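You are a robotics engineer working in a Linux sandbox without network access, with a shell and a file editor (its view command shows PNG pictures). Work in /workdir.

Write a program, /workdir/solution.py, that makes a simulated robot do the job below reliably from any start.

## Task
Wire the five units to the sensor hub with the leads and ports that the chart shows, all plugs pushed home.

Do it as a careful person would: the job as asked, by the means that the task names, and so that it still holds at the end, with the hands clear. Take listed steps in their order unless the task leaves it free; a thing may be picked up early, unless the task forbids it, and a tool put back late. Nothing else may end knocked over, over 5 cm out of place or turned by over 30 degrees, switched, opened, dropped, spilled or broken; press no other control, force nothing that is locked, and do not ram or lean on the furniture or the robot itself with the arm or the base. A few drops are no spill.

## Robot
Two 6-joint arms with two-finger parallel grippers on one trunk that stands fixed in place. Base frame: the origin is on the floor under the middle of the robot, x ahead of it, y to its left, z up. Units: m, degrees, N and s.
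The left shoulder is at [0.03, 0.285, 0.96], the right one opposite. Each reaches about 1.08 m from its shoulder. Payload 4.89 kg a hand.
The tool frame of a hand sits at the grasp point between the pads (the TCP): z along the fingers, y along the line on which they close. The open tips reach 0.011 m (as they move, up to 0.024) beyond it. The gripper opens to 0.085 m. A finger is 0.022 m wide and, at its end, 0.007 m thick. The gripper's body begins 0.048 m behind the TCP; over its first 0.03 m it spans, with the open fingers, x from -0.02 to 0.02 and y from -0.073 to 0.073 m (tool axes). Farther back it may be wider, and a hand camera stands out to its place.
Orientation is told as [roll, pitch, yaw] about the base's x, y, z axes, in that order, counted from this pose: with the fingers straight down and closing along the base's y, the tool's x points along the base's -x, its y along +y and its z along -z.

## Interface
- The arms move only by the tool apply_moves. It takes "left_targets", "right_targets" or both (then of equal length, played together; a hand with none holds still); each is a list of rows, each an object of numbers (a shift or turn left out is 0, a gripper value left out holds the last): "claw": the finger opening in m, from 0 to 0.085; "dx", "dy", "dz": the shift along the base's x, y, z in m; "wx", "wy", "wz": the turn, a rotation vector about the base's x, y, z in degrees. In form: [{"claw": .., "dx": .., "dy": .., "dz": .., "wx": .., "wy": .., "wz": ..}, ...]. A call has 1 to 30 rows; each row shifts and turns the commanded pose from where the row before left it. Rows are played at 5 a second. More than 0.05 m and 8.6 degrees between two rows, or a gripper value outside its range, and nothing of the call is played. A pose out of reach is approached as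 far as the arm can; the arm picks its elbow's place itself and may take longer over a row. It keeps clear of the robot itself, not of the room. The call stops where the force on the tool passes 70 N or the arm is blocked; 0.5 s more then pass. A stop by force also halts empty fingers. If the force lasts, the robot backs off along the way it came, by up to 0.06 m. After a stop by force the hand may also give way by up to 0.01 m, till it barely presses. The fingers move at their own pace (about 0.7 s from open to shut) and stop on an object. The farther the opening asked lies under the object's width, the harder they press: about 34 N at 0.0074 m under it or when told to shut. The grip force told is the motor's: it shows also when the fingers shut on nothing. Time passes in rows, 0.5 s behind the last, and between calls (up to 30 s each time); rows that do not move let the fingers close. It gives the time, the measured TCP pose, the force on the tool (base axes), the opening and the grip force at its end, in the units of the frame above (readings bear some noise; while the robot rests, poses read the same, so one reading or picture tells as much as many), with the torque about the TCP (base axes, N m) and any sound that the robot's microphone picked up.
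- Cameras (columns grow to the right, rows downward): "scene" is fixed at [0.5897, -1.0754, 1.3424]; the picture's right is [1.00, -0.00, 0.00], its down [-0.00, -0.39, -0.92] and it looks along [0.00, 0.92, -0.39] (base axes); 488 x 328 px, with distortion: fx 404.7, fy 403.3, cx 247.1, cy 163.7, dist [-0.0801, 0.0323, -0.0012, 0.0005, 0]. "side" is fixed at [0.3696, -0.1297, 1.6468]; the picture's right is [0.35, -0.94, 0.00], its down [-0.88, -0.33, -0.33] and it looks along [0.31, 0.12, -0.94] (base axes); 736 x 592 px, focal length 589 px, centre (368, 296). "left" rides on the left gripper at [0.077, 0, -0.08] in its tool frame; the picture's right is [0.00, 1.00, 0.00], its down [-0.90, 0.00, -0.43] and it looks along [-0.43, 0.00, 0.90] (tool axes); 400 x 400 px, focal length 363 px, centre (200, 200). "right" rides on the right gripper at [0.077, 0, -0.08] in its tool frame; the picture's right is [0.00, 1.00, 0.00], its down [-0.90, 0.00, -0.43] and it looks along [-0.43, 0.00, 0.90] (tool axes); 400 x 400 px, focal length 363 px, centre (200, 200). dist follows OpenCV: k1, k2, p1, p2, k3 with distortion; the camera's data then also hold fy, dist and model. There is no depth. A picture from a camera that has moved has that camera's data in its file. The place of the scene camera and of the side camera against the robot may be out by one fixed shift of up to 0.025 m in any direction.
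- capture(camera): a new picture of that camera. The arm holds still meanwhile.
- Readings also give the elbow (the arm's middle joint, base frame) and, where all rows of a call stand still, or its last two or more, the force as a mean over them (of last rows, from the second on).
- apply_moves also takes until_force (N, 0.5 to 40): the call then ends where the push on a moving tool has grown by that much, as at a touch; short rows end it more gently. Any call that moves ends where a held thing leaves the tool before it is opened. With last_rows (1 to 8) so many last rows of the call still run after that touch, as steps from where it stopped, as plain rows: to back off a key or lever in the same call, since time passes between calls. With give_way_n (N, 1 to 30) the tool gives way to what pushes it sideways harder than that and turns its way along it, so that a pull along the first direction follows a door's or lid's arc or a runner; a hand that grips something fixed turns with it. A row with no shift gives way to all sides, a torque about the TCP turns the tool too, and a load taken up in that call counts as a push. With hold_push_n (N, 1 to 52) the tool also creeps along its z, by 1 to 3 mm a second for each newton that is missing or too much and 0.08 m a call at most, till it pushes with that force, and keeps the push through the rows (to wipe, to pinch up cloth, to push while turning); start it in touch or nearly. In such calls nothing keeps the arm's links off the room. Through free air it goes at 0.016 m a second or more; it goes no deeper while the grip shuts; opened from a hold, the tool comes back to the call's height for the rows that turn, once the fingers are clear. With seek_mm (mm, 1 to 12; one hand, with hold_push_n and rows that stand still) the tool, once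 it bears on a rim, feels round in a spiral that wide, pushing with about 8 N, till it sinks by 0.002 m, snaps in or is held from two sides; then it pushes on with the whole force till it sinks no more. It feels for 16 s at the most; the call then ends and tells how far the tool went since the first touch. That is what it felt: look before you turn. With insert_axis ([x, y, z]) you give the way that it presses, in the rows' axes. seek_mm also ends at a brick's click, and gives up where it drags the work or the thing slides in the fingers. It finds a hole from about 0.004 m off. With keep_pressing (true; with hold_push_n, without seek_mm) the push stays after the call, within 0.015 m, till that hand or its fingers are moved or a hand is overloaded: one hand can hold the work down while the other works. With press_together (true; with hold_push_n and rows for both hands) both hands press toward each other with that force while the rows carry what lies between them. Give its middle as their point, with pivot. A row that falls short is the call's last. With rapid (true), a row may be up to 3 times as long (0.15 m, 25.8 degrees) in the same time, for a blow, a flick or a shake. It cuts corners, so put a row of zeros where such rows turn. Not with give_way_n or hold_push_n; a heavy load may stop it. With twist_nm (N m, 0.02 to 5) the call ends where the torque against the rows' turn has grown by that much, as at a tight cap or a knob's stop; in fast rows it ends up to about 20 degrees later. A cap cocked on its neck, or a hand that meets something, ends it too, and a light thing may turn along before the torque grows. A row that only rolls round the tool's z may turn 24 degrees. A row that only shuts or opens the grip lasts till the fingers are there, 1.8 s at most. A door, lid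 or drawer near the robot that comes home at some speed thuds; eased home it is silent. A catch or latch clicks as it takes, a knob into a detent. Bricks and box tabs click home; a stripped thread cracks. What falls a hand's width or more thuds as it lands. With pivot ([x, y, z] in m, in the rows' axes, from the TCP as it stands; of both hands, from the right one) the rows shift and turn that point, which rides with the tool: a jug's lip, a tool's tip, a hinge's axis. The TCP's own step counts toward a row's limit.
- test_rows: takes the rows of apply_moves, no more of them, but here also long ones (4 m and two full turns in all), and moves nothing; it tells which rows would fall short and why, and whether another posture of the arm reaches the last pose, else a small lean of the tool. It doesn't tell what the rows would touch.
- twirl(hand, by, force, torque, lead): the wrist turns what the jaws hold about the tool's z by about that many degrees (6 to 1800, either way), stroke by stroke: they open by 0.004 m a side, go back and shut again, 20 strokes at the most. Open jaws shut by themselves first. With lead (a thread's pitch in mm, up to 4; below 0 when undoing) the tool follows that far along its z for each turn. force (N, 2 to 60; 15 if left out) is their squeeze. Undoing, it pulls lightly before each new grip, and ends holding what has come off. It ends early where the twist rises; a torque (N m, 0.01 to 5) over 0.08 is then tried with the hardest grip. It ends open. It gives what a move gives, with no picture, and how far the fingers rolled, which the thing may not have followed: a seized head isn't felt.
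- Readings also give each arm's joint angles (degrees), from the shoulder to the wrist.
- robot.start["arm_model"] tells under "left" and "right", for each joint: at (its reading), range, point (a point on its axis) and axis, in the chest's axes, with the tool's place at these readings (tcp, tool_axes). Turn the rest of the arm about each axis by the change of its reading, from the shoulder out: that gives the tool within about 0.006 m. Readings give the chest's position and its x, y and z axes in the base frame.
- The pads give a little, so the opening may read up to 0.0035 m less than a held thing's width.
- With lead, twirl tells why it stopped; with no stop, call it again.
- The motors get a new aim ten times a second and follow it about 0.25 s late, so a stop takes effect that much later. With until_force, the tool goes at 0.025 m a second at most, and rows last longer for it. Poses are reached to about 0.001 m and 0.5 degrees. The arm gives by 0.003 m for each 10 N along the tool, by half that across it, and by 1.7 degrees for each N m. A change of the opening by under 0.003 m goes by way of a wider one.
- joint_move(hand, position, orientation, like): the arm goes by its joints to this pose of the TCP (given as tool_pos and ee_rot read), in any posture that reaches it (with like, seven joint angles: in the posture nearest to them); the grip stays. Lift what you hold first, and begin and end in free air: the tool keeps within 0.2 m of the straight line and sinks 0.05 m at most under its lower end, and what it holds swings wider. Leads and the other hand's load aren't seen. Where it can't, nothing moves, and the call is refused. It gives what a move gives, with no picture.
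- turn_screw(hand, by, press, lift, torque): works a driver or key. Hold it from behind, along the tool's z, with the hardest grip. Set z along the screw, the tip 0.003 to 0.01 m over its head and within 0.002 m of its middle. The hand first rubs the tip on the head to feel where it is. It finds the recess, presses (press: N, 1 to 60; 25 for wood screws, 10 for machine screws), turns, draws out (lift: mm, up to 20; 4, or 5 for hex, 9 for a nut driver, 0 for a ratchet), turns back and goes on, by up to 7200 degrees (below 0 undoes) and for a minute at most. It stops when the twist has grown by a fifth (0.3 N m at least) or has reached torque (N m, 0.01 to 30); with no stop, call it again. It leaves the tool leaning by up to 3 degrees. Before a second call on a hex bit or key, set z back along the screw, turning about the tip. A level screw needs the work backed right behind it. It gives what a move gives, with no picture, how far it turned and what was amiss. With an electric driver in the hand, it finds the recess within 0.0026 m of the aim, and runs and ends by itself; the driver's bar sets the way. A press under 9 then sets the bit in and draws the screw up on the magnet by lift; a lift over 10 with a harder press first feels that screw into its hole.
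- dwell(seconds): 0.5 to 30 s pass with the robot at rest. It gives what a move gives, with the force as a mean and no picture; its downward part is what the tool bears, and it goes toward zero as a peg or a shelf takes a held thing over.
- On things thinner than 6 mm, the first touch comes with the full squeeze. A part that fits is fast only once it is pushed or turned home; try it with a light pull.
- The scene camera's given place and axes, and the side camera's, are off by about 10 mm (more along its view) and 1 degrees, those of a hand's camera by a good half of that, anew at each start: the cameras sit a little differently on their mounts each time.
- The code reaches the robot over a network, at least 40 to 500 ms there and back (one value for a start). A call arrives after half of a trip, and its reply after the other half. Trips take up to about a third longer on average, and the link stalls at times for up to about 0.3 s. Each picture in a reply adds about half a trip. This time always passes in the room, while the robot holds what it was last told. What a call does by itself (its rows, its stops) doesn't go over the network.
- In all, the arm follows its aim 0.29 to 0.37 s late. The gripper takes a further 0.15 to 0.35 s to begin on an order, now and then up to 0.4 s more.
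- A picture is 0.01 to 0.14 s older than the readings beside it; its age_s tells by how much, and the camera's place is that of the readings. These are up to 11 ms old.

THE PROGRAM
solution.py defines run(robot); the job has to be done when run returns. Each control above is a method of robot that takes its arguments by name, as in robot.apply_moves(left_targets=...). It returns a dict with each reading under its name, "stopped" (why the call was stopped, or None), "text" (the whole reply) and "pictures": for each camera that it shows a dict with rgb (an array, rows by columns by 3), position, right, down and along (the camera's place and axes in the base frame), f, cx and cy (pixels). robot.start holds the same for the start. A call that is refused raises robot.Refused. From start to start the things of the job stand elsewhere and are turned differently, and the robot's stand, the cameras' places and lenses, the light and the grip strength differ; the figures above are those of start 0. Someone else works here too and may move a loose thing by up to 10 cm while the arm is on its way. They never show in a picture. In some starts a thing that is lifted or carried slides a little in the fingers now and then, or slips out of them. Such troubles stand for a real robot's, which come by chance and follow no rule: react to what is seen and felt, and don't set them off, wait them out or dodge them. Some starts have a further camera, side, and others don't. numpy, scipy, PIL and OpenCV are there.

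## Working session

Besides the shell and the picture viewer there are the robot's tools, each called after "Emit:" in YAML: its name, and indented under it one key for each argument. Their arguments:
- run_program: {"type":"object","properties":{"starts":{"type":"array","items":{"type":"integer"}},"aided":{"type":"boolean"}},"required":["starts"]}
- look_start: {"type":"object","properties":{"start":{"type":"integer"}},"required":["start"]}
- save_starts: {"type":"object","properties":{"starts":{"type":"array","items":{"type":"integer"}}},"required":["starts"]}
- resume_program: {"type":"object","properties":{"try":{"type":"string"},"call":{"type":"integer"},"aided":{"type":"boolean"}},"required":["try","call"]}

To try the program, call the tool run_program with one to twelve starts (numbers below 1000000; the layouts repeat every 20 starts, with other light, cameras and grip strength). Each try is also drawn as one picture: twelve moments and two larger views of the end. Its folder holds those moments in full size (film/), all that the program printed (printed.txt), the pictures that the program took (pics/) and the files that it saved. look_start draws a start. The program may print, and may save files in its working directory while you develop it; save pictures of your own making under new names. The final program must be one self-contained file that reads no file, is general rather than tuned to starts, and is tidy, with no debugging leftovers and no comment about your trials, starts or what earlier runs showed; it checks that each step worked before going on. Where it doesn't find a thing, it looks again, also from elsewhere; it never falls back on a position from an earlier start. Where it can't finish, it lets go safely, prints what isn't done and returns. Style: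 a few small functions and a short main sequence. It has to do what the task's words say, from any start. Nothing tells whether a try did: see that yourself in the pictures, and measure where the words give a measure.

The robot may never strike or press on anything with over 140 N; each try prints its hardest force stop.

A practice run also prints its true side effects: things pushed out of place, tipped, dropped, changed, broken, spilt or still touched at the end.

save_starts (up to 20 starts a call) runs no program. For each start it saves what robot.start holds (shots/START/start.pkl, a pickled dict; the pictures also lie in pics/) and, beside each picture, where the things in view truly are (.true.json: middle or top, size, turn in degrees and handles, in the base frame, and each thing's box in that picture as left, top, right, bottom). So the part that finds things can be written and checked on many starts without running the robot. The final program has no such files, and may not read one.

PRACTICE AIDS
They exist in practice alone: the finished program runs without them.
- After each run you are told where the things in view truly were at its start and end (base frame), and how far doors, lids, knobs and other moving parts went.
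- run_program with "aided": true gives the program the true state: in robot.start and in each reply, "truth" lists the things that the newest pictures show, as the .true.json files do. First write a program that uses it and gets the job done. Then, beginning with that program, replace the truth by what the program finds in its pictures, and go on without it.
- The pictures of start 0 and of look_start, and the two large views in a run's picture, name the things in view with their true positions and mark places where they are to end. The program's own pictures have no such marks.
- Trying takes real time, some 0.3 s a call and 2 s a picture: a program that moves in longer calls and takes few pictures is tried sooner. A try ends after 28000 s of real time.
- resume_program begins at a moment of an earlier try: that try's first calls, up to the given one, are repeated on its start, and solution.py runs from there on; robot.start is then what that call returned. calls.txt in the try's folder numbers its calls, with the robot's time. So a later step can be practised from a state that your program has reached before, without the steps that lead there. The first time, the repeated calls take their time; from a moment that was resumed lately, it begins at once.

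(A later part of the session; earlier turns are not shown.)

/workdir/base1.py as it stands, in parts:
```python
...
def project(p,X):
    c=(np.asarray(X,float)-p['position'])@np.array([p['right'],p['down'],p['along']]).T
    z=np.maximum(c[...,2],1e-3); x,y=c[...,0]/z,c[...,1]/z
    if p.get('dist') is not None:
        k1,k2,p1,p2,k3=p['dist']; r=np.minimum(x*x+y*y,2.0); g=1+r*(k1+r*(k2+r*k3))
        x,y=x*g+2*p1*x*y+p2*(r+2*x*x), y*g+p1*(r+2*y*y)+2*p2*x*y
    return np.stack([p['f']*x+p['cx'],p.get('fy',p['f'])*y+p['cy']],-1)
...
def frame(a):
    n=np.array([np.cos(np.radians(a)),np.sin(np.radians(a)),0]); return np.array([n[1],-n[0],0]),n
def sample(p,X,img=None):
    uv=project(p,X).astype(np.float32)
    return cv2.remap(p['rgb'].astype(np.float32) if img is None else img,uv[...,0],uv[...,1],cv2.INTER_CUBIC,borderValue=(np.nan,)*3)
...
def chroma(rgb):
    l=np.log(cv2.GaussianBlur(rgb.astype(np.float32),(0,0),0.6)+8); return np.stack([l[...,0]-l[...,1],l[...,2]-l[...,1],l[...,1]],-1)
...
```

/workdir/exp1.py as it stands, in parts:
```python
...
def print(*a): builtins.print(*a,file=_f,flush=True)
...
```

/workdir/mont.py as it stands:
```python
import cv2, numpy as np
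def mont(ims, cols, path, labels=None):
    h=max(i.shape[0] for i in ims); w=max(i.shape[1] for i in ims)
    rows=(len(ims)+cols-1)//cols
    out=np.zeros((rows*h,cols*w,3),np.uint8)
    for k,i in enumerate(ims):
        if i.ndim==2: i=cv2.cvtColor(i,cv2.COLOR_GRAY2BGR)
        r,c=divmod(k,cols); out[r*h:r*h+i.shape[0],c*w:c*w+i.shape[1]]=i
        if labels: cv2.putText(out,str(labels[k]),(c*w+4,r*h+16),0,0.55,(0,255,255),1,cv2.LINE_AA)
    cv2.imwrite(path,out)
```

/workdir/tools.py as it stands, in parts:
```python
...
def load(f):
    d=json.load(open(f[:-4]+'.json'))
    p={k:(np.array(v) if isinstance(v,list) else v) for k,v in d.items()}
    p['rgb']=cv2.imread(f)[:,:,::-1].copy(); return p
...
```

```bash
cd /workdir && cat m2.py | head -30; ls runs/005_start16/film; python3 -c "
import cv2,glob
from mont import mont
ims=[]
for k in (16,3,9,11):
    fs=sorted(glob.glob(f'runs/005_start{k}/pics/*_right.png'))
    ims.append(cv2.resize(cv2.imread(fs[-1])[::-1,::-1],None,fx=1.6,fy=1.6,interpolation=cv2.INTER_CUBIC))
mont(ims,2,'v/a.png',[16,3,9,11])
"
```

```text
from ba import *
def truth(k):
    th={}
    for f in glob.glob(f'shots/{k}/pics/*.true.json'):
        for t in json.load(open(f))['things']:
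            if 'plug' in t['name']: th[tuple(t['centre'])]=t
    return list(th.values())
def chroma(rgb):
    l=np.log(cv2.GaussianBlur(rgb.astype(np.float32),(0,0),0.6)+8); return np.stack([l[...,0]-l[...,1],l[...,2]-l[...,1],l[...,1]],-1)
if __name__=='__main__':
  ims=[]
  for k in [0,4,6,7,8,13,17,18]:
    cal=pickle.load(open(f'v/cal{k}.pkl','rb'))
    L=[corrected(p,cal['d']) for p in pickle.load(open(f'runs/003_start{k}/log.pkl','rb'))['log']]
    mats=[np.median(chroma(p['rgb'])[60:250,60:340].reshape(-1,3),0) for p in L[12:]]
    mat=np.median(mats,0)
    print(k,'mat',mat,'sd',np.std(mats,0))
    plot=np.zeros((400,400,3),np.uint8)
    for p in L[12:]:
        c=chroma(p['rgb'])[:270]-mat
        x=(c[...,0]*110+200).clip(0,399).astype(int); y=(c[...,1]*110+240).clip(0,399).astype(int)
        plot[y,x]=p['rgb'][:270,:,::-1]
    cv2.line(plot,(200,0),(200,400),(60,60,60)); cv2.line(plot,(0,240),(400,240),(60,60,60))
    for t in (-1,-.5,.5,1): cv2.circle(plot,(int(200+110*t),240),2,(255,255,255)); cv2.circle(plot,(200,int(240+110*t)),2,(255,255,255))
    ims.append(plot)
    if k in(0,6,7,13):
        c=chroma(L[-1]['rgb'])-mat
        ims.append(np.dstack([(c[...,1]*600+128).clip(0,255),(c[...,2]*200+128).clip(0,255),(c[...,0]*600+128).clip(0,255)]).astype(np.uint8))
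  mont(ims,4,'v/chroma.png')
00_0s.png
01_28s.png
02_46s.png
03_72s.png
04_96s.png
05_125s.png
06_150s.png
07_188s.png
08_235s.png
09_293s.png
10_350s.png
11_435s.png
```

View /workdir/v/a.png

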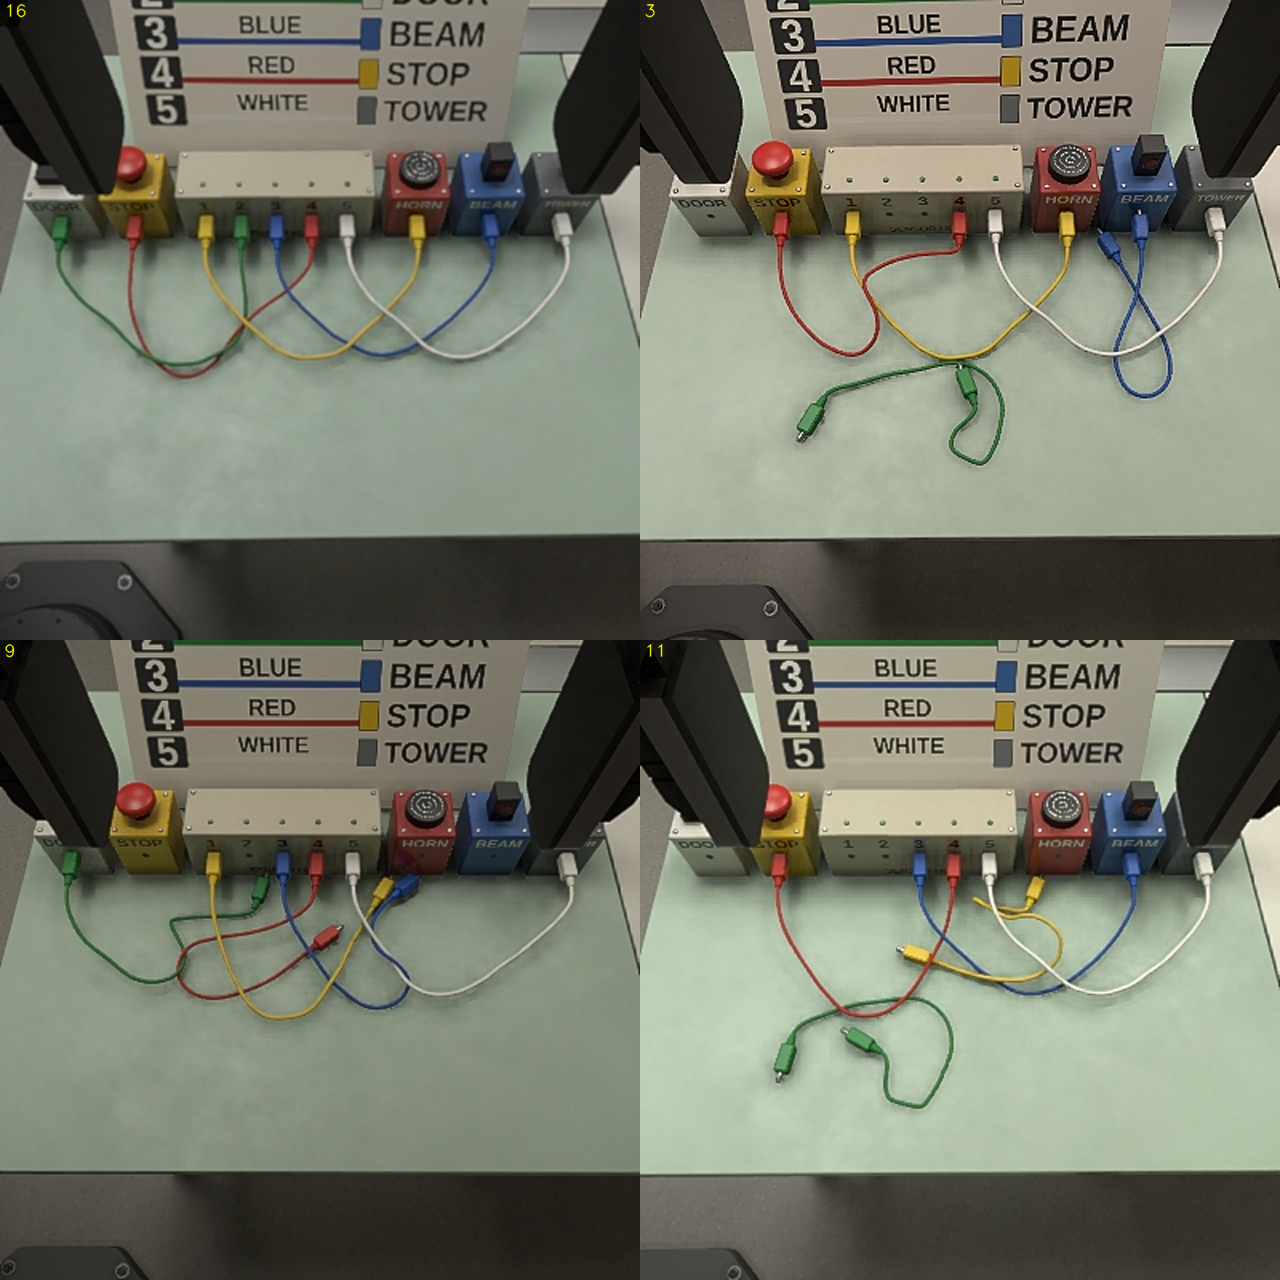

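```bash
cd /workdir && cat > m5.py <<'E'
from plug import *
ims=[]
u,n=frame(45)
for k in range(20):
    S=pickle.load(open(f'shots/{k}/start.pkl','rb'))
    th={}
    for f in glob.glob(f'shots/{k}/pics/*.true.json'):
        for t in json.load(open(f))['things']: th[t['name'],tuple(t['centre'])]=t
    ch=[t for t in th.values() if 'chart' in t['name']][0]
    if k==0: off=np.array(ch['centre'])-pickle.load(open('v/cal0.pkl','rb'))['X'][np.argmin(np.abs(pickle.load(open('v/cal0.pkl','rb'))['X']@u-np.array(ch['centre'])@u))]; print(off@u,off@n)
    o=np.array(ch['centre'])-off@n*n; o[2]=0.74
    p=S['pictures'].get('side',S['pictures']['scene'])
    s=0.002
    g=o+np.arange(-0.36,0.42,s)[None,:,None]*u+np.arange(0.02,-0.42,-s)[:,None,None]*n
    im=np.nan_to_num(sample(p,g)).clip(0,255).astype(np.uint8)[:,:,::-1].copy()
    ims.append(im)
    pl=sorted([((np.array(t['centre'])-o)@u,(np.array(t['centre'])-o)@n,t['name'][0],t['yaw']) for t in th.values() if 'plug' in t['name']])
    print(k,' '.join(f'{c}({a*1000:.0f},{b*1000:.0f})' for a,b,c,y in pl))
mont(ims,4,'v/a.png',list(range(20)))
E
python3 m5.py
```

```text
-0.0003356815972974272 0.18123566500656263
0 g(-250,-130) g(-198,-144) r(-153,-121) r(-107,-131) y(-37,-83) y(14,-96) b(68,-153) b(117,-174) w(197,-154) w(247,-135)
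1 g(-254,-85) g(-201,-103) r(-151,-147) r(-101,-150) y(13,-105) y(62,-80) b(157,-49) b(211,-54) w(222,-131) w(276,-136)
2 g(-276,-98) g(-223,-94) r(-185,-85) r(-132,-80) y(-37,-155) y(8,-126) b(137,-63) b(187,-85) w(239,-114) w(292,-107)
3 g(-235,-174) g(-182,-176) r(-134,-92) r(-77,-99) y(-23,-73) y(23,-100) b(91,-73) b(144,-63) w(194,-83) w(246,-68)
4 g(-237,-105) g(-184,-117) r(-138,-136) r(-92,-120) y(-33,-90) y(20,-103) b(121,-77) w(171,-198) b(172,-57) w(221,-179)
5 g(-231,-143) g(-182,-105) r(-92,-127) r(-66,-143) y(6,-98) y(59,-109) b(80,-43) b(134,-41) w(189,-64) w(242,-61)
6 g(-248,-66) g(-195,-78) r(-122,-73) r(-69,-87) y(-11,-58) y(42,-49) b(98,-56) b(150,-44) w(183,-116) w(231,-141)
7 g(-277,-73) g(-224,-84) r(-168,-135) r(-115,-126) y(-32,-70) y(21,-83) b(66,-90) b(119,-102) w(222,-151) w(274,-135)
8 r(-170,-66) g(-169,-189) r(-118,-54) g(-115,-191) y(-22,-97) y(21,-130) b(84,-162) b(138,-156) w(185,-188) w(238,-189)
9 g(-241,-177) g(-192,-155) r(-115,-122) r(-62,-113) y(8,-122) y(60,-132) b(67,-66) b(130,-63) w(204,-87) w(234,-109)
10 g(-233,-156) g(-180,-160) r(-120,-106) r(-77,-115) y(8,-86) y(59,-66) b(125,-70) w(176,-214) b(179,-63) w(224,-187)Traceback (most recent call last):
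  File "/workdir/m5.py", line 9, in <module>
    ch=[t for t in th.values() if 'chart' in t['name']][0]
       ~~~~~~~~~~~~~~~~~~~~~~~~~~~~~~~~~~~~~~~~~~~~~~~~^^^
IndexError: list index out of range
```

View /workdir/v/a.png

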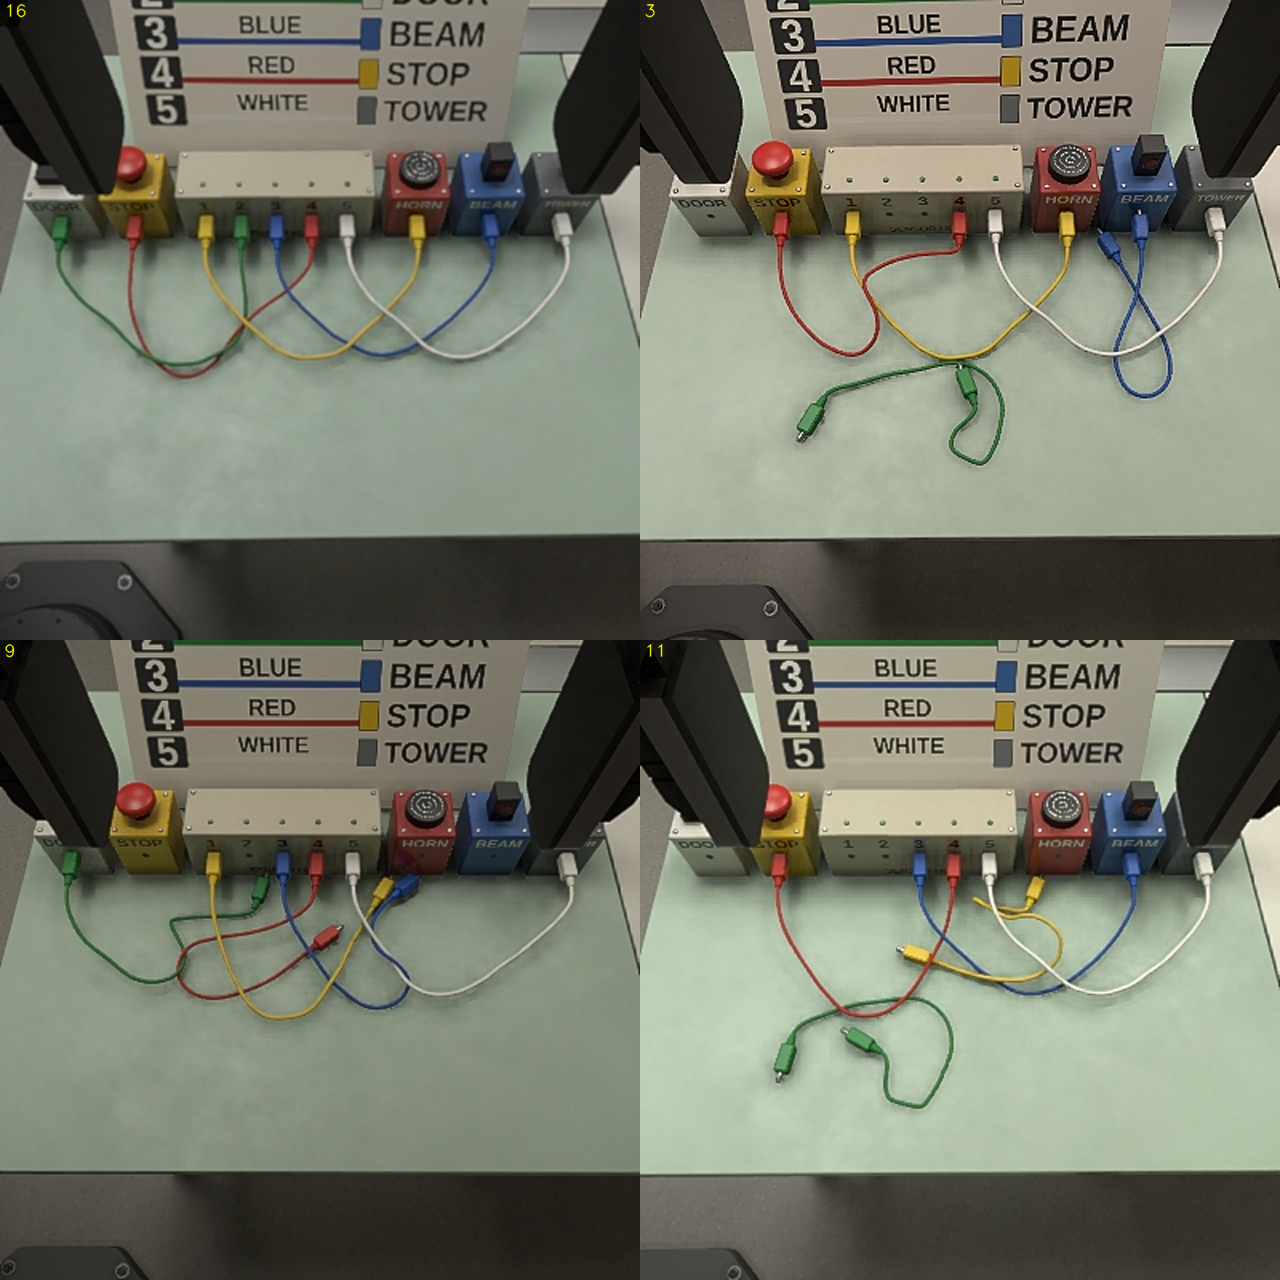

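```bash
cd /workdir && python3 - <<'E'
s=open('m5.py').read()
s=s.replace("ch=[t for t in th.values() if 'chart' in t['name']][0]","ch=([t for t in th.values() if 'chart' in t['name']]+[dict(centre=np.mean([t['centre'] for t in th.values() if 'plug' in t['name']],0)+0.29*n)])[0]")
s=s.replace("    print(k,' '","    if k>10: print(k,' '")
open('m5.py','w').write(s)
E
python3 m5.py && python3 -c "
import cv2;print(cv2.imread('/workdir/v/a.png').shape)"; cp v/a.png v/layouts.png
```

```text
-0.0003356815972974272 0.18123566500656263
11 g(-249,-132) g(-198,-150) r(-112,-86) r(-62,-107) y(-19,-106) y(36,-107) b(68,-86) b(122,-83) w(181,-118) w(234,-112)
12 g(-222,-151) g(-168,-160) r(-114,-115) y(-69,-80) r(-68,-144) y(-16,-69) b(105,-131) w(120,-199) b(155,-108) w(173,-215)
13 g(-234,-166) g(-188,-130) r(-141,-111) r(-91,-126) y(8,-82) y(62,-71) b(95,-151) b(144,-128) w(209,-85) w(258,-64)
14 g(-238,-97) g(-184,-92) r(-137,-103) r(-84,-91) y(-32,-111) y(19,-92) b(116,-61) b(168,-70) w(176,-193) w(229,-201)
15 g(-272,-83) g(-223,-105) r(-165,-111) r(-114,-131) y(-26,-111) y(23,-133) b(71,-58) b(124,-51) w(185,-176) w(228,-208)
16 g(-266,-151) g(-212,-148) r(-185,-78) r(-132,-70) y(-61,-141) y(-7,-131) b(73,-75) b(126,-83) w(199,-80) w(252,-91)
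17 g(-279,-97) g(-226,-104) r(-131,-92) r(-85,-63) y(-39,-129) y(8,-103) b(82,-51) b(136,-49) w(223,-128) w(271,-152)
18 g(-168,-181) r(-153,-78) r(-105,-61) g(-90,-167) y(-21,-92) y(18,-112) b(72,-90) b(122,-113) w(177,-145) w(227,-128)
19 g(-295,-85) g(-243,-75) r(-132,-103) r(-79,-117) y(-24,-109) y(19,-77) b(81,-77) b(130,-54) w(206,-119) w(257,-100)
(1100, 1560, 3)
```

View /workdir/v/layouts.png

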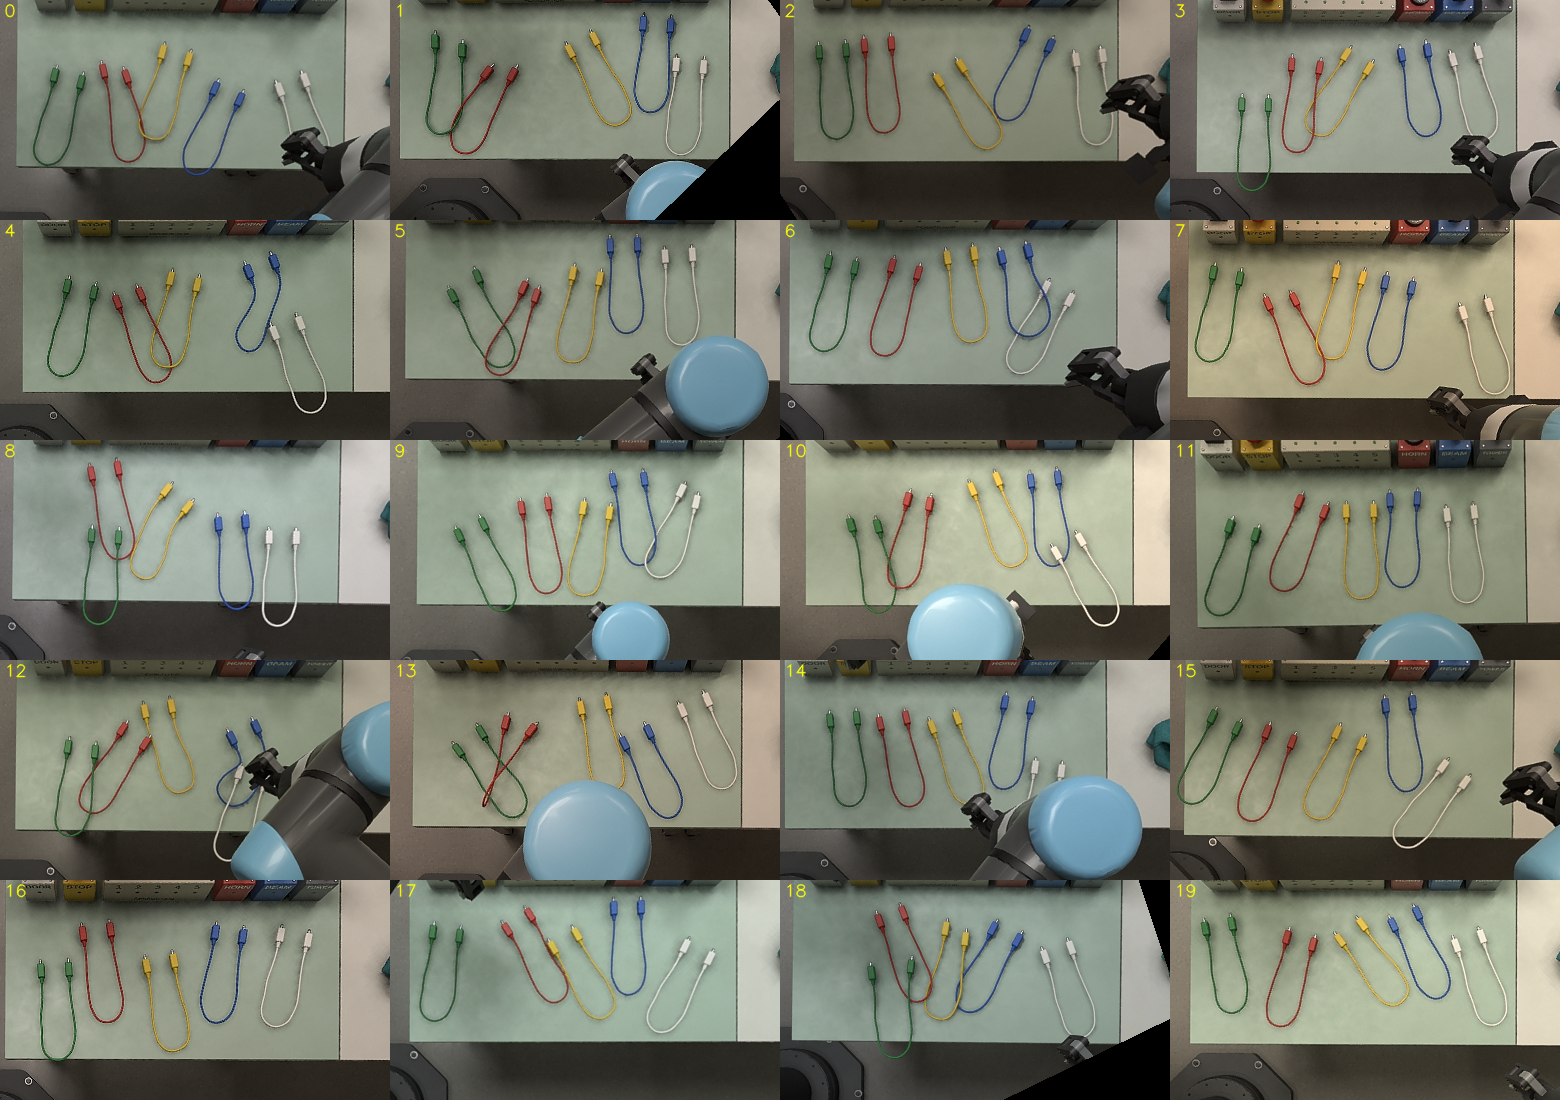

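```bash
cd /workdir
cat > m6.py <<'E'
from plug import *
import time
PAL=np.array([[0,0,0],[0,0,255],[0,255,255],[0,200,0],[255,80,0],[255,255,255]],np.uint8)
ims=[];ims2=[]
for k,i,j in [(16,0,2),(16,0,4),(16,2,4),(16,4,4),(16,5,4),(16,7,4),(16,8,4),(16,9,4),(11,4,4),(9,9,2),(9,9,4),(3,9,2),(3,8,4),(3,9,4)]:
    D=pickle.load(open(f'runs/005_start{k}/log.pkl','rb')); l=D['log'][i]
    p=l['pics'][j]; t,R=l['tools'][j]; th=np.radians(l['tilt'])
    c=project(p,t+R@l['hold']).astype(int)
    sl=np.s_[c[1]-80:c[1]+60,c[0]-27:c[0]+27]
    ims.append(cv2.resize((255*(p['rgb'][sl][:,:,::-1]/255)**0.65).astype(np.uint8),None,fx=2,fy=2,interpolation=cv2.INTER_CUBIC))
    ims2.append(cv2.resize(PAL[p['lab'][sl]],None,fx=2,fy=2,interpolation=cv2.INTER_NEAREST))
mont(ims+ims2,len(ims),'v/a.png')
E
python3 m6.py
```

```text
(no output)
```

View /workdir/v/a.png

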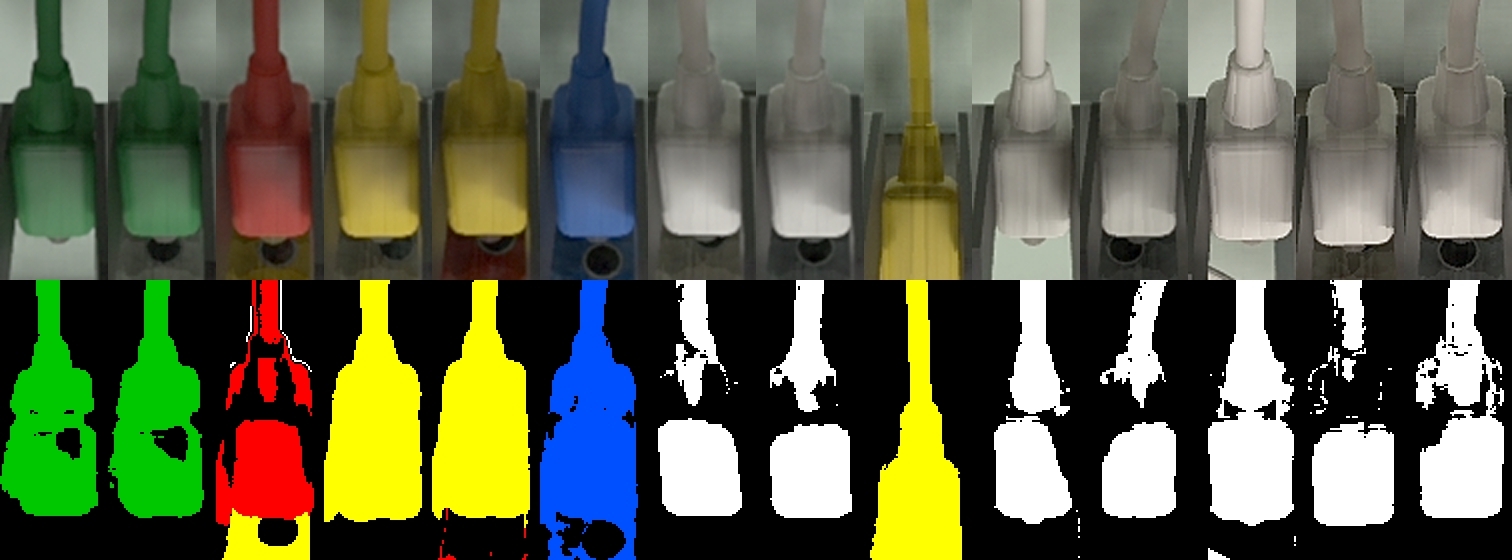

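```bash
cd /workdir && cat > m7.py <<'E'
from plug import *
import time
# contour points (x,y,z, nx,ny,nz, weight)
def mk():
    L=[]
    for y in np.linspace(0.0008,0.0048,5): L.append([0.0122,y,0.0066,0.6,0,0.8,0.6])
    L.append([0.0119,0.0064,0.0061,0.42,0.7,0.57,0.6])
    for y in (0.0048,0.0054): L.append([-0.0122,y,-0.0066,-0.6,0,-0.8,1])
    L.append([-0.0119,0.0064,-0.0061,-0.42,0.7,-0.57,1])
    for x in (-0.0235,-0.0225,-0.021,-0.0195): L.append([x,0.003+(x+0.0235)/7,0,0,1,0,0.6])
    L.append([-0.0235,0.0026,-0.0015,-0.45,0.66,-0.6,1])
    for x in (-0.028,-0.029,-0.030): L.append([x,0.002,0,0,1,0,0.6])
    L=np.array(L); return np.r_[L,L*[1,-1,1,1,-1,1,1]]
RIM=mk()
def score(p,img,pos,R,shifts):
    # shifts: (N,4) dx,dy,dz,pitch in the plug frame
    Rs=Rot.from_euler('y',-shifts[:,3]).as_matrix()
    c=[]
    for s in (-0.0005,0.0005):
        X=np.einsum('nij,kj->nki',Rs,RIM[:,:3]+s*RIM[:,3:6])+shifts[:,None,:3]
        uv=project(p,pos+X@R.T).astype(np.float32)
        c.append(cv2.remap(img,uv[...,0],uv[...,1],cv2.INTER_LINEAR))
    d=np.linalg.norm(c[0]-c[1],axis=-1)
    return (d/(d+0.25))@RIM[:,6]/RIM[:,6].sum()
def held(p,pos,R):
    img=chroma(p['rgb'])*np.float32([3,3,1])
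    sd=np.array([0.004,0.002,0.004,np.radians(10)])
    best=np.zeros(4)
    for span,k in ((np.array([0.008,0.0006,0.01,np.radians(30)]),(11,3,27,21)),(np.array([0.0016,0.0006,0.0012,np.radians(3)]),(9,7,13,7))):
        g=best+np.stack(np.meshgrid(*[np.linspace(-s,s,m) for s,m in zip(span,k)],indexing='ij'),-1).reshape(-1,4)
        sc=score(p,img,pos,R,g); tot=sc-0.02*np.log1p(((g/sd)**2).sum(1)*2)
        best=g[np.argmax(tot)]; q=sc[np.argmax(tot)]
    return best,q
if __name__=='__main__':
  for k in (16,3,9,11):
    D=pickle.load(open(f'runs/005_start{k}/log.pkl','rb'))
    for i,l in enumerate(D['log']):
        s=f"{k} {i} {l['colour']:6s}"
        for j in (1,2,3,4):
            p=l['pics'][j]; t,R=l['tools'][j]; th=np.radians(l['tilt'])
            ax=R@[-np.cos(th),0,np.sin(th)]; y=R[:,1]; Rp=np.c_[ax,y,np.cross(ax,y)]
            t0=time.time(); b,q=held(p,t+R@l['hold'],Rp)
            s+=' | %5.1f %4.1f %5.1f %5.1f q%.2f'%(*(b[:3]*1000),np.degrees(b[3]),q)
        print(s)
  print(time.time()-t0)
E
python3 m7.py
```

```text
16 0 green  |   0.4 -0.2   0.0  -2.0 q0.83 |   0.8 -0.2  -0.2  -1.0 q0.87 |   0.8 -0.2  -0.0   0.0 q0.87 |   0.8 -0.4  -0.2   1.0 q0.87
16 1 green  |   0.4 -0.2  -0.2   0.0 q0.86 |   0.8 -0.2   0.2   0.0 q0.88 |   0.8 -0.2  -0.6   1.0 q0.87 |   0.4 -0.2  -0.2   1.0 q0.88
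16 2 red    |   0.4  0.0  -0.4   1.0 q0.89 |   0.4  0.0  -0.2   0.0 q0.90 |   0.4  0.0   0.0   0.0 q0.90 |   0.4  0.0  -0.2   1.0 q0.90
16 3 red    |   0.4 -0.2  -0.6   1.0 q0.88 |   0.4  0.0  -0.2   0.0 q0.89 |   0.8 -0.2  -0.8   0.0 q0.89 |   0.8 -0.2  -0.0   1.0 q0.89
16 4 yellow |   0.0  0.2  -0.2   0.0 q0.88 |   0.8  0.2  -0.4   0.0 q0.89 |   0.8 -0.2   0.2   1.0 q0.89 |   0.4 -0.2   0.4   2.0 q0.90
16 5 yellow |   0.8 -0.2   0.0  -2.0 q0.87 |   0.4 -0.2  -0.6   0.0 q0.90 |   0.4 -0.2  -0.4   2.0 q0.90 |   0.0  0.0   0.0   1.0 q0.90
16 6 blue   |  -0.4  0.0   1.2   4.0 q0.86 |   0.4 -0.2   0.6   5.0 q0.88 |   0.0 -0.4   1.0   5.0 q0.87 |  -0.4 -0.2   1.5   5.0 q0.87
16 7 blue   |   0.0 -0.4  -0.6   1.0 q0.86 |   0.8 -0.2  -0.0   0.0 q0.85 |   0.8  0.2  -0.7   1.0 q0.83 |   0.4  0.0   0.0   1.0 q0.85
16 8 white  |   0.0 -0.4  -0.2   2.0 q0.70 |   0.8 -0.4  -0.4   2.0 q0.71 |   0.4 -0.2  -0.4   1.0 q0.73 |  -0.8 -0.6   0.0   2.0 q0.65
16 9 white  |  -0.4  0.0   0.4   0.0 q0.67 |   0.8 -0.4  -0.2   0.0 q0.53 |   1.2  0.0  -0.6   2.0 q0.72 |  -0.8 -0.2   0.4   1.0 q0.61
3 0 green  |   0.8  0.6  -0.6   1.0 q0.86 |   1.6  0.4  -0.4   1.0 q0.90 |   0.8  0.6   0.2   1.0 q0.89 |   0.8  0.4   0.4   1.0 q0.88
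3 1 green  |   1.2  1.0  -0.6   1.0 q0.88 |   2.0  1.2  -0.7   2.0 q0.91 |   1.6  0.6  -0.2   1.0 q0.89 |   1.2  0.4   0.2   2.0 q0.89
3 2 red    |   0.8  0.2  -0.2   1.0 q0.89 |   1.2  0.4  -0.6   1.0 q0.91 |   1.2  0.4  -0.4   1.0 q0.91 |   0.8  0.2   0.2   1.0 q0.90
3 3 red    |   0.8  0.4  -0.6   2.0 q0.82 |   0.8  0.6  -0.2   1.0 q0.87 |   0.4  0.0  -0.7  -1.0 q0.89 |   1.2  0.6  -1.1   0.0 q0.89
3 4 yellow |   0.4  0.6   0.4   0.0 q0.78 |  -0.4  0.4   1.0  -2.0 q0.80 |   0.8  0.4   0.0   1.0 q0.75 |   0.4  0.2   0.2   1.0 q0.87
3 5 yellow |   0.4  0.8  -0.4  -1.0 q0.88 |   0.8  0.6  -0.4   0.0 q0.91 |   1.2  0.6  -0.8   1.0 q0.90 |   0.4  0.6  -0.2   1.0 q0.90
3 6 blue   |   1.6 -0.8  10.4  19.0 q0.61 |   2.4 -0.4   9.4  24.0 q0.50 |   8.0 -0.6  10.2  -5.0 q0.48 |   3.2 -0.2   9.2  26.0 q0.56
3 7 blue   |   1.6  0.2  -0.4  -5.0 q0.86 |   2.4  0.2  -0.6  -6.0 q0.87 |   2.0  0.6  -0.2  -5.0 q0.83 |   1.6  0.4   0.4  -4.0 q0.85
3 8 white  |   0.4  0.2   0.4   2.0 q0.76 |   1.2  0.6   0.4   3.0 q0.74 |   1.6  0.2  -0.3   3.0 q0.75 |  -0.4  0.2   1.1   2.0 q0.69
3 9 white  |  -0.4  0.8   0.2  -1.0 q0.71 |   0.8  1.0  -0.4   1.0 q0.66 |   1.2  0.4  -0.6   2.0 q0.72 |  -0.4  0.2  -0.2   0.0 q0.66
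9 0 green  |   0.8  0.4  -0.4   0.0 q0.86 |   0.8  0.4  -0.6  -1.0 q0.88 |   0.4  0.4   0.0   0.0 q0.88 |   0.8  0.6  -0.4   1.0 q0.88
9 1 green  |   0.8  0.4  -0.4   0.0 q0.87 |   1.2  0.6  -1.0   0.0 q0.88 |   0.8  0.8   0.0   0.0 q0.88 |   0.8  0.4   0.2   1.0 q0.88
9 2 red    |   1.2  0.6   0.2   0.0 q0.88 |   1.6  1.2  -5.2  -8.0 q0.77 |   5.6  0.8  -6.0 -27.0 q0.77 |  -0.4  1.0  -5.6 -10.0 q0.80
9 3 red    |   0.4  0.6  -0.2   1.0 q0.91 |   0.0  1.0   0.0   1.0 q0.91 |   0.4  0.8  -0.2   0.0 q0.90 |   0.0  0.8   0.2   1.0 q0.89
9 4 yellow |   0.4  0.4   0.0   1.0 q0.88 |   0.8  0.8  -0.6   0.0 q0.89 |   0.4  0.8   0.0   0.0 q0.90 |   0.0  0.6   0.4   1.0 q0.90
9 5 yellow |   0.0  0.6   0.0  -1.0 q0.89 |   0.4  0.6   0.4   0.0 q0.92 |   0.8  0.8   0.4   1.0 q0.90 |   0.8  0.8   0.6   1.0 q0.91
9 6 blue   |   2.0  0.6  -0.4  -7.0 q0.78 |   0.4  0.2  -0.2   0.0 q0.88 |   0.4  0.4  -0.2   0.0 q0.88 |   0.0  0.6   0.0   0.0 q0.87
9 7 blue   |   8.4  1.2   8.6  15.0 q0.62 |   7.6  0.6   9.2  13.0 q0.66 |   8.4  0.4   9.2   9.0 q0.45 |   6.4 -0.2  10.4   9.0 q0.55
9 8 white  |  -0.8  0.6   0.6   0.0 q0.68 |   0.0  0.4   0.2   0.0 q0.55 |   1.2  0.2  -0.2   1.0 q0.74 |  -0.4  0.2   0.4   1.0 q0.63
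9 9 white  |  -0.8  0.8   0.4   1.0 q0.68 |   0.4  0.8   0.6   1.0 q0.60 |   0.4  0.8  -0.2   1.0 q0.72 |  -0.4  0.6   0.5   1.0 q0.60
11 0 green  |   0.4  0.2  -0.4   1.0 q0.84 |   0.8  0.2  -0.4  -1.0 q0.88 |   0.8  0.4  -0.2   0.0 q0.87 |   0.8  0.2   0.2   1.0 q0.88
11 1 green  |   0.4  1.0  -0.5  -0.0 q0.86 |   0.8  0.6  -0.2   0.0 q0.89 |   0.4  0.4  -0.6   2.0 q0.88 |   0.4  0.2  -0.4   3.0 q0.88
11 2 red    |   0.0  0.4  -0.3  -0.0 q0.89 |   0.4  0.6  -0.5   0.0 q0.90 |   0.4  0.0  -0.4   0.0 q0.90 |   0.4  0.4  -0.2   0.0 q0.90
11 3 red    |   0.0  0.6   0.0   0.0 q0.77 |   0.0  0.6   0.2   1.0 q0.77 |   0.4  0.4  -0.4   2.0 q0.85 |   0.4  0.2  -0.2   1.0 q0.85
11 4 yellow |   6.4  0.8  -0.3 -30.0 q0.83 |  -6.0 -0.6   0.0   0.0 q0.71 |   5.2  0.6   0.8 -31.0 q0.74 |   7.2  0.6  -5.8 -30.0 q0.72
11 5 yellow |   0.4  0.4  -0.2   0.0 q0.88 |   0.4  0.6  -0.0   2.0 q0.90 |   0.4  0.2   0.4   1.0 q0.90 |   0.0  0.2   0.4   2.0 q0.89
11 6 blue   |   0.0  0.2   0.0   1.0 q0.84 |   0.4  0.2  -0.2   1.0 q0.88 |   0.8  0.0  -0.6   1.0 q0.87 |   0.0  0.0   0.2   1.0 q0.87
11 7 blue   |   0.0  0.4   0.2  -1.0 q0.73 |  -0.4  0.2   0.4   1.0 q0.75 |   0.0  0.8   0.6   0.0 q0.78 |   0.0  0.6   0.0  -2.0 q0.78
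11 8 white  |  -0.4 -0.2   0.2   2.0 q0.74 |   0.4  0.2  -0.3   1.0 q0.71 |  -1.6  0.2   1.0   1.0 q0.74 |   0.0  0.0   0.0   5.0 q0.76
11 9 white  |   0.0  0.8  -0.3   1.0 q0.69 |   0.0  0.6  -0.2   0.0 q0.59 |   0.4  0.6  -0.2   1.0 q0.71 |  -0.8  0.6   0.4   1.0 q0.61
0.8012433052062988
```

```bash
cd /workdir && for k in 3 9 11; do echo == $k; grep -n -i -E "call .* stopped" runs/005_start$k/log.txt | grep -v "changed by as much" | cut -c1-330; grep -E "^(green|red|yellow|blue|white) |down|shut" runs/005_start$k/log.txt | paste - - - | cut -c1-200; cat runs/005_start$k/printed.txt | head -5; done; python3 - <<'E'
import pickle
S=pickle.load(open('/workdir/shots/0/start.pkl','rb'))
print([k for k in S]); print([ (j['range']) for j in S['arm_model']['right']['joints']] if 'joints' in S['arm_model']['right'] else S['arm_model']['right'])
print({k:v for k,v in S['pictures']['right'].items() if k!='rgb'})
E
```

```text
== 3
94:   call 129 stopped stopped in row 5 (right hand): it sank and bears again, or is held from two sides; the commanded pose is now the measured one []
133:   call 184 stopped stopped in row 2 (right hand): the force on the tool passed its limit at 233 N (the readings are from after the stop); the commanded pose is now the measured one []
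148:   call 214 stopped stopped in row 5 (right hand): it sank and bears again, or is held from two sides; the commanded pose is now the measured one []
green 0 at [-0.1983 -0.1707  0.007 ] -1 [1.   1.07]	  down [ 0.8 -0.5  1.2  0.1  0.1  0.1] [0.2, -0.6, 0.2]	  shut 0.0142 31.7 [1.1, 0.2, -0.1] [0. 0. 0.]
green 3 at [-0.1241 -0.1573  0.007 ] 296 [1.   1.08]	  down [-0.2  2.2 -0.1  0.1 -0.1 -0. ] [0.2, 0.2, 0.1]	  shut 0.0143 31.9 [0.3, 0.0, 0.4] [0. 0. 0.]
red 1 at [-0.097  -0.0887  0.007 ] -4 [0.98 1.06]	  down [ 0.2  0.3 -0.7  0.1  0.1 -0.3] [0.4, -0.3, 0.9]	  shut 0.0138 32.2 [0.6, -0.4, 1.8] [-0.1 -0.2  0.5]
red 5 at [-0.0383 -0.0924  0.007 ] -27 [0.96 1.04]	  down [ 0.3 -0.2 -0.  -0.2  0.2 -0.2] [0.3, -0.3, -0.3]	  shut 0.0139 31.2 [-0.2, 0.0, 0.1] [ 0.   0.  -0.1]
yellow 2 at [ 0.014  -0.0681  0.007 ] 328 [0.99 1.07]	  down [ 0.2 -1.1 -1.  -0.1 -0.1 -0. ] [0.1, -0.1, 0.2]	  shut 0.0141 32.0 [-0.6, 0.2, 1.6] [0.6 0.3 0.7]
yellow 7 at [ 0.0605 -0.0965  0.007 ] -29 [0.99 1.08]	  down [ 0.4 -1.1 -0.2  0.1 -0.4 -0.3] [0.9, -0.3, 0.7]	  shut 0.0143 32.2 [0.0, 0.0, 0.2] [0. 0. 0.]
blue 4 at [ 0.1279 -0.0683  0.007 ] 370 [0.92 0.83]	  down [ 2.8  0.2  5.3  0.5 -1.3  0.2] [1.0, 0.9, 3.7]	  shut 0.0 0.1 [-0.8, 0.3, 2.0] [-2.5  0.9  1.5]
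blue 8 at [ 0.1076 -0.0651  0.007 ] 17 [0.99 1.06]	  down [-1.9  0.5  1.2 -0.2 -0.2  0.1] [0.0, 0.9, -0.5]	  shut 0.0138 32.2 [-0.2, -0.2, -0.5] [ 0.  -0.1  0.1]
white 6 at [ 0.232  -0.0784  0.007 ] 16 [0.99 1.06]	  down [-0.6  1.3  2.6  0.   0.1 -0.1] [-1.7, 0.0, 7.0]	  shut 0.0139 31.6 [-3.8, 1.6, 8.7] [-2.   1.3  0.9]
white 9 at [ 0.2761 -0.0657  0.007 ] -40 [0.99 1.06]	  down [ 0.7  0.2  0.2  0.3  0.1 -0.1] [0.0, 0.5, -0.3]	  shut 0.0139 31.8 [0.1, 0.3, 0.7] [-0.1  0.   0.3]
== 9
85:   call 108 stopped stopped in row 5 (right hand): it sank and bears again, or is held from two sides; the commanded pose is now the measured one []
142:   call 207 stopped stopped in row 3 (right hand): the held thing left the tool; the commanded pose is now the measured one []
green 0 at [-0.2037 -0.1712  0.007 ] 25 [1.   1.08]	  down [ 0.  -0.7  1.8  0.2 -0.3 -0.4] [0.4, -0.3, 0.5]	  shut 0.0139 34.7 [0.2, -0.4, 1.2] [0.7 0.2 0.5]
green 3 at [-0.1307 -0.1233  0.007 ] -49 [0.99 1.06]	  down [-0.4  1.1  0.2 -0.1 -0.2 -0.2] [0.6, 0.4, 0.5]	  shut 0.0142 35.2 [0.3, -0.5, 0.1] [0. 0. 0.]
red 1 at [-0.0784 -0.1151  0.007 ] 9 [0.93 0.87]	  down [ 0.5 -0.2  0.6  0.1 -0.4  0.2] [3.2, 2.3, 1.5]	  shut 0.014 35.2 [4.0, 1.8, 1.1] [1.1 0.4 0.2]
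red 5 at [-0.1441 -0.0291  0.007 ] -13 [0.98 1.07]	  down [-0.4  0.6  0.4  0.1 -0.2 -0. ] [-0.2, 0.3, -0.3]	  shut 0.0139 34.8 [0.7, -0.2, -0.8] [ 0.   0.  -0.1]
yellow 2 at [ 0.045  -0.1155  0.007 ] -9 [0.97 1.07]	  down [ 0.1  0.5  1.7  0.2 -0.1 -0. ] [-2.1, 1.0, 3.8]	  shut 0.0139 34.8 [0.0, -0.1, 0.5] [-0.1  0.2 -1.9]
yellow 7 at [ 0.0947 -0.1195  0.007 ] -52 [0.99 1.08]	  down [ 1.2 -0.2  0.5  0.2 -0.2  0.1] [-0.6, -1.1, 0.2]	  shut 0.0142 34.6 [-0.7, 0.2, 0.6] [0.1 0.1 0. ]
blue 4 at [ 0.1049 -0.0592  0.007 ] 13 [1.   1.07]	  down [-0.5 -0.4  0.4 -0.3 -0.1  0. ] [0.6, -0.2, 0.3]	  shut 0.014 34.9 [0.2, 0.6, -0.6] [0.  0.  0.1]
blue 8 at [ 0.1718 -0.0215  0.007 ] -19 [0.99 1.08]	  down [ 0.7 -0.7  7.6 -0.2  0.  -0. ] [-1.1, 0.0, 2.9]	  shut 0.0 25.4 [-1.2, -5.0, 11.4] [ 0.7 -1.5  5.2]
white 6 at [ 0.2306 -0.0861  0.007 ] 296 [1.   1.06]	  down [-0.2 -0.2 -0.1 -0.1  0.1  0.1] [-0.2, 0.6, -0.6]	  shut 0.0139 34.7 [0.3, -0.3, 0.8] [0.  0.1 0.2]
white 9 at [ 0.2123 -0.1333  0.007 ] 301 [0.99 1.07]	  down [-0.3 -0.   0.8  0.   0.2  0.1] [-0.7, -0.7, -0.8]	  shut 0.0139 34.6 [0.6, -0.3, 0.2] [0.1 0.  0.1]
== 11
96:   call 131 stopped stopped in row 5 (right hand): it sank and bears again, or is held from two sides; the commanded pose is now the measured one []
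114:   call 137 stopped None ['heard: pop, thud']
green 0 at [-0.2202 -0.1114  0.007 ] -19 [0.99 1.06]	  down [ 0.4  0.2  0.3 -0.  -0.  -0.2] [0.6, 0.6, 0.8]	  shut 0.014 35.6 [0.6, -0.1, -0.1] [ 0.  -0.1  0. ]
green 3 at [-0.1506 -0.1203  0.007 ] -48 [0.99 1.08]	  down [ 0.   0.2 -0.3 -0.  -0.1  0. ] [1.1, -0.4, -0.5]	  shut 0.0141 35.8 [0.0, -0.9, 0.2] [0.  0.  0.2]
red 1 at [-0.0824 -0.0643  0.007 ] -23 [0.98 1.07]	  down [-0.2  0.5  0.3  0.2 -0.  -0.2] [0.1, 0.3, 0.2]	  shut 0.014 35.7 [0.0, 0.3, 0.6] [0.  0.  0.1]
red 5 at [-0.0323 -0.085   0.007 ] -28 [0.98 1.06]	  down [-0.4  0.2 -0.3 -0.2 -0.1  0.1] [-0.1, 0.8, -0.1]	  shut 0.0139 35.6 [1.2, 0.8, 0.2] [ 0.1  0.1 -0.1]
yellow 2 at [ 0.0103 -0.0854  0.007 ] 0 [0.99 0.92]	  down [ 0.6  0.4  0.3  0.1 -0.2  0.2] [1.4, 1.0, 1.5]	  shut 0.0142 35.6 [1.7, 1.7, 4.5] [0.8 0.1 1.5]
yellow 7 at [ 0.0769 -0.0624  0.007 ] -34 [0.99 1.08]	  down [ 0.  -0.1 10.8 -0.2  0.1 -0.1] [-0.3, 0.3, 0.7]	  shut 0.0141 36.3 [0.2, 0.6, 0.3] [ 0.  -0.1  0. ]
blue 4 at [ 0.0976 -0.0643  0.007 ] -1 [1.   1.06]	  down [-0.  -0.   0.4  0.1  0.1 -0.1] [0.7, 0.4, -0.2]	  shut 0.0139 35.8 [-1.3, 0.2, 0.0] [ 0.1 -0.2 -1. ]
blue 8 at [ 0.1495 -0.0598  0.007 ] -22 [0.9  0.74]	  down [0.9 0.2 0.7 0.1 0.2 0. ] [0.7, 1.1, 0.2]	  shut 0.014 35.8 [0.3, 0.3, 0.0] [ 0.   0.1 -0.1]
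white 6 at [ 0.2098 -0.0965  0.007 ] 5 [0.98 1.06]	  down [-0.   0.6  0.6 -0.1  0.1  0.1] [0.2, 1.4, 0.3]	  shut 0.0139 36.0 [-0.4, 0.1, 0.6] [ 0.   0.  -0.2]
white 9 at [ 0.2575 -0.0859  0.007 ] 310 [0.99 1.07]	  down [ 0.2 -0.1 -0.3  0.2 -0.   0. ] [0.4, 0.5, -0.1]	  shut 0.0138 35.6 [0.2, -0.2, 0.7] [0.  0.  0.2]
['stopped', 'text', 't', 'left_tool_pos', 'left_ee_rot', 'left_contact_force', 'left_moment', 'left_opening', 'left_gripper_force', 'left_joint angles', 'left_elbow', 'right_tool_pos', 'right_ee_rot', 'right_contact_force', 'right_moment', 'right_opening', 'right_gripper_force', 'right_joint angles', 'right_elbow', 'chest position', 'chest axes', 'pictures', 'arm_model']
{'at': [1.56, 11.35, 0.0, 95.53, 106.89, 89.99, 1.56], 'range': [[-170.0, 170.0], [-95.0, 112.0], [0.0, 0.0], [2.0, 164.0], [-66.0, 273.0], [-170.0, 170.0], [-175.0, 175.0]], 'point': [[0.06, -0.42, 0.0], [0.0563, -0.2821, 0.0], [0.0563, -0.2821, 0.0], [0.1434, -0.4107, 0.4167], [0.5184, -0.4006, 0.3028], [0.515, -0.2736, 0.3029], [0.6149, -0.2709, 0.2029]], 'axis': [[0.0, 0.0, 1.0], [-0.0271, 0.9996, 0.0], [0.0, 0.0, 0.0], [-0.0271, 0.9996, 0.0], [0.0271, -0.9996, 0.0], [-0.9996, -0.0271, -0.0002], [0.0002, 0.0001, -1.0]], 'slides': [False, False, False, False, False, False, False], 'tcp': [0.615, -0.2709, 0.0608], 'tool_axes': [[-1.0, 0.0001, -0.0002], [0.0001, 1.0, 0.0001], [0.0002, 0.0001, -1.0]]}
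{'position': array([ 0.5384, -0.2711,  1.1009]), 'right': array([5.e-04, 1.e+00, 4.e-04]), 'down': array([ 9.025e-01, -6.000e-04,  4.307e-01]), 'along': array([ 4.307e-01,  1.000e-04, -9.025e-01]), 'f': 363.4, 'cx': 200.0, 'cy': 200.0, 'age_s': 0.022}
```

```bash
cd /workdir && python3 - <<'E'
from plug import *
ims=[]
for k in [0,4,6,7,8,13,17,18]:
    D=pickle.load(open(f'runs/003_start{k}/log.pkl','rb'))
    print(k,list(D),len(D['log']))
    fs=sorted(glob.glob(f'runs/003_start{k}/pics/*_right.png'))
    if k in (0,7): ims+= [cv2.imread(f)[::-1,::-1] for f in (fs[1],fs[-5],fs[-4],fs[-3])]
mont(ims,4,'v/a.png')
E
grep -n "look" runs/003_start0/solution.py
```

```text
0 ['log', 'c', 'a'] 21
4 ['log', 'c', 'a'] 21
6 ['log', 'c', 'a'] 21
7 ['log', 'c', 'a'] 21
8 ['log', 'c', 'a'] 21
13 ['log', 'c', 'a'] 21
17 ['log', 'c', 'a'] 21
18 ['log', 'c', 'a'] 21
53:    def look(s,X,R,D,tag):
66:    p=b.look(c+0.035*u,ori(a,10),0.62,'over')
69:    b.look(c+0.04*u+0.1*n+0.08*z,ori(a,35),0.5,'chart')
71:        b.look(c+du*u,ori(a+dy,t,r),D,'ports')
73:        b.look(c+du*u-0.17*n-0.04*z,ori(a,-10),0.4,'table')
75:        b.look(c+du*u-0.11*n-0.04*z,ori(a,0),0.22,'close')
```

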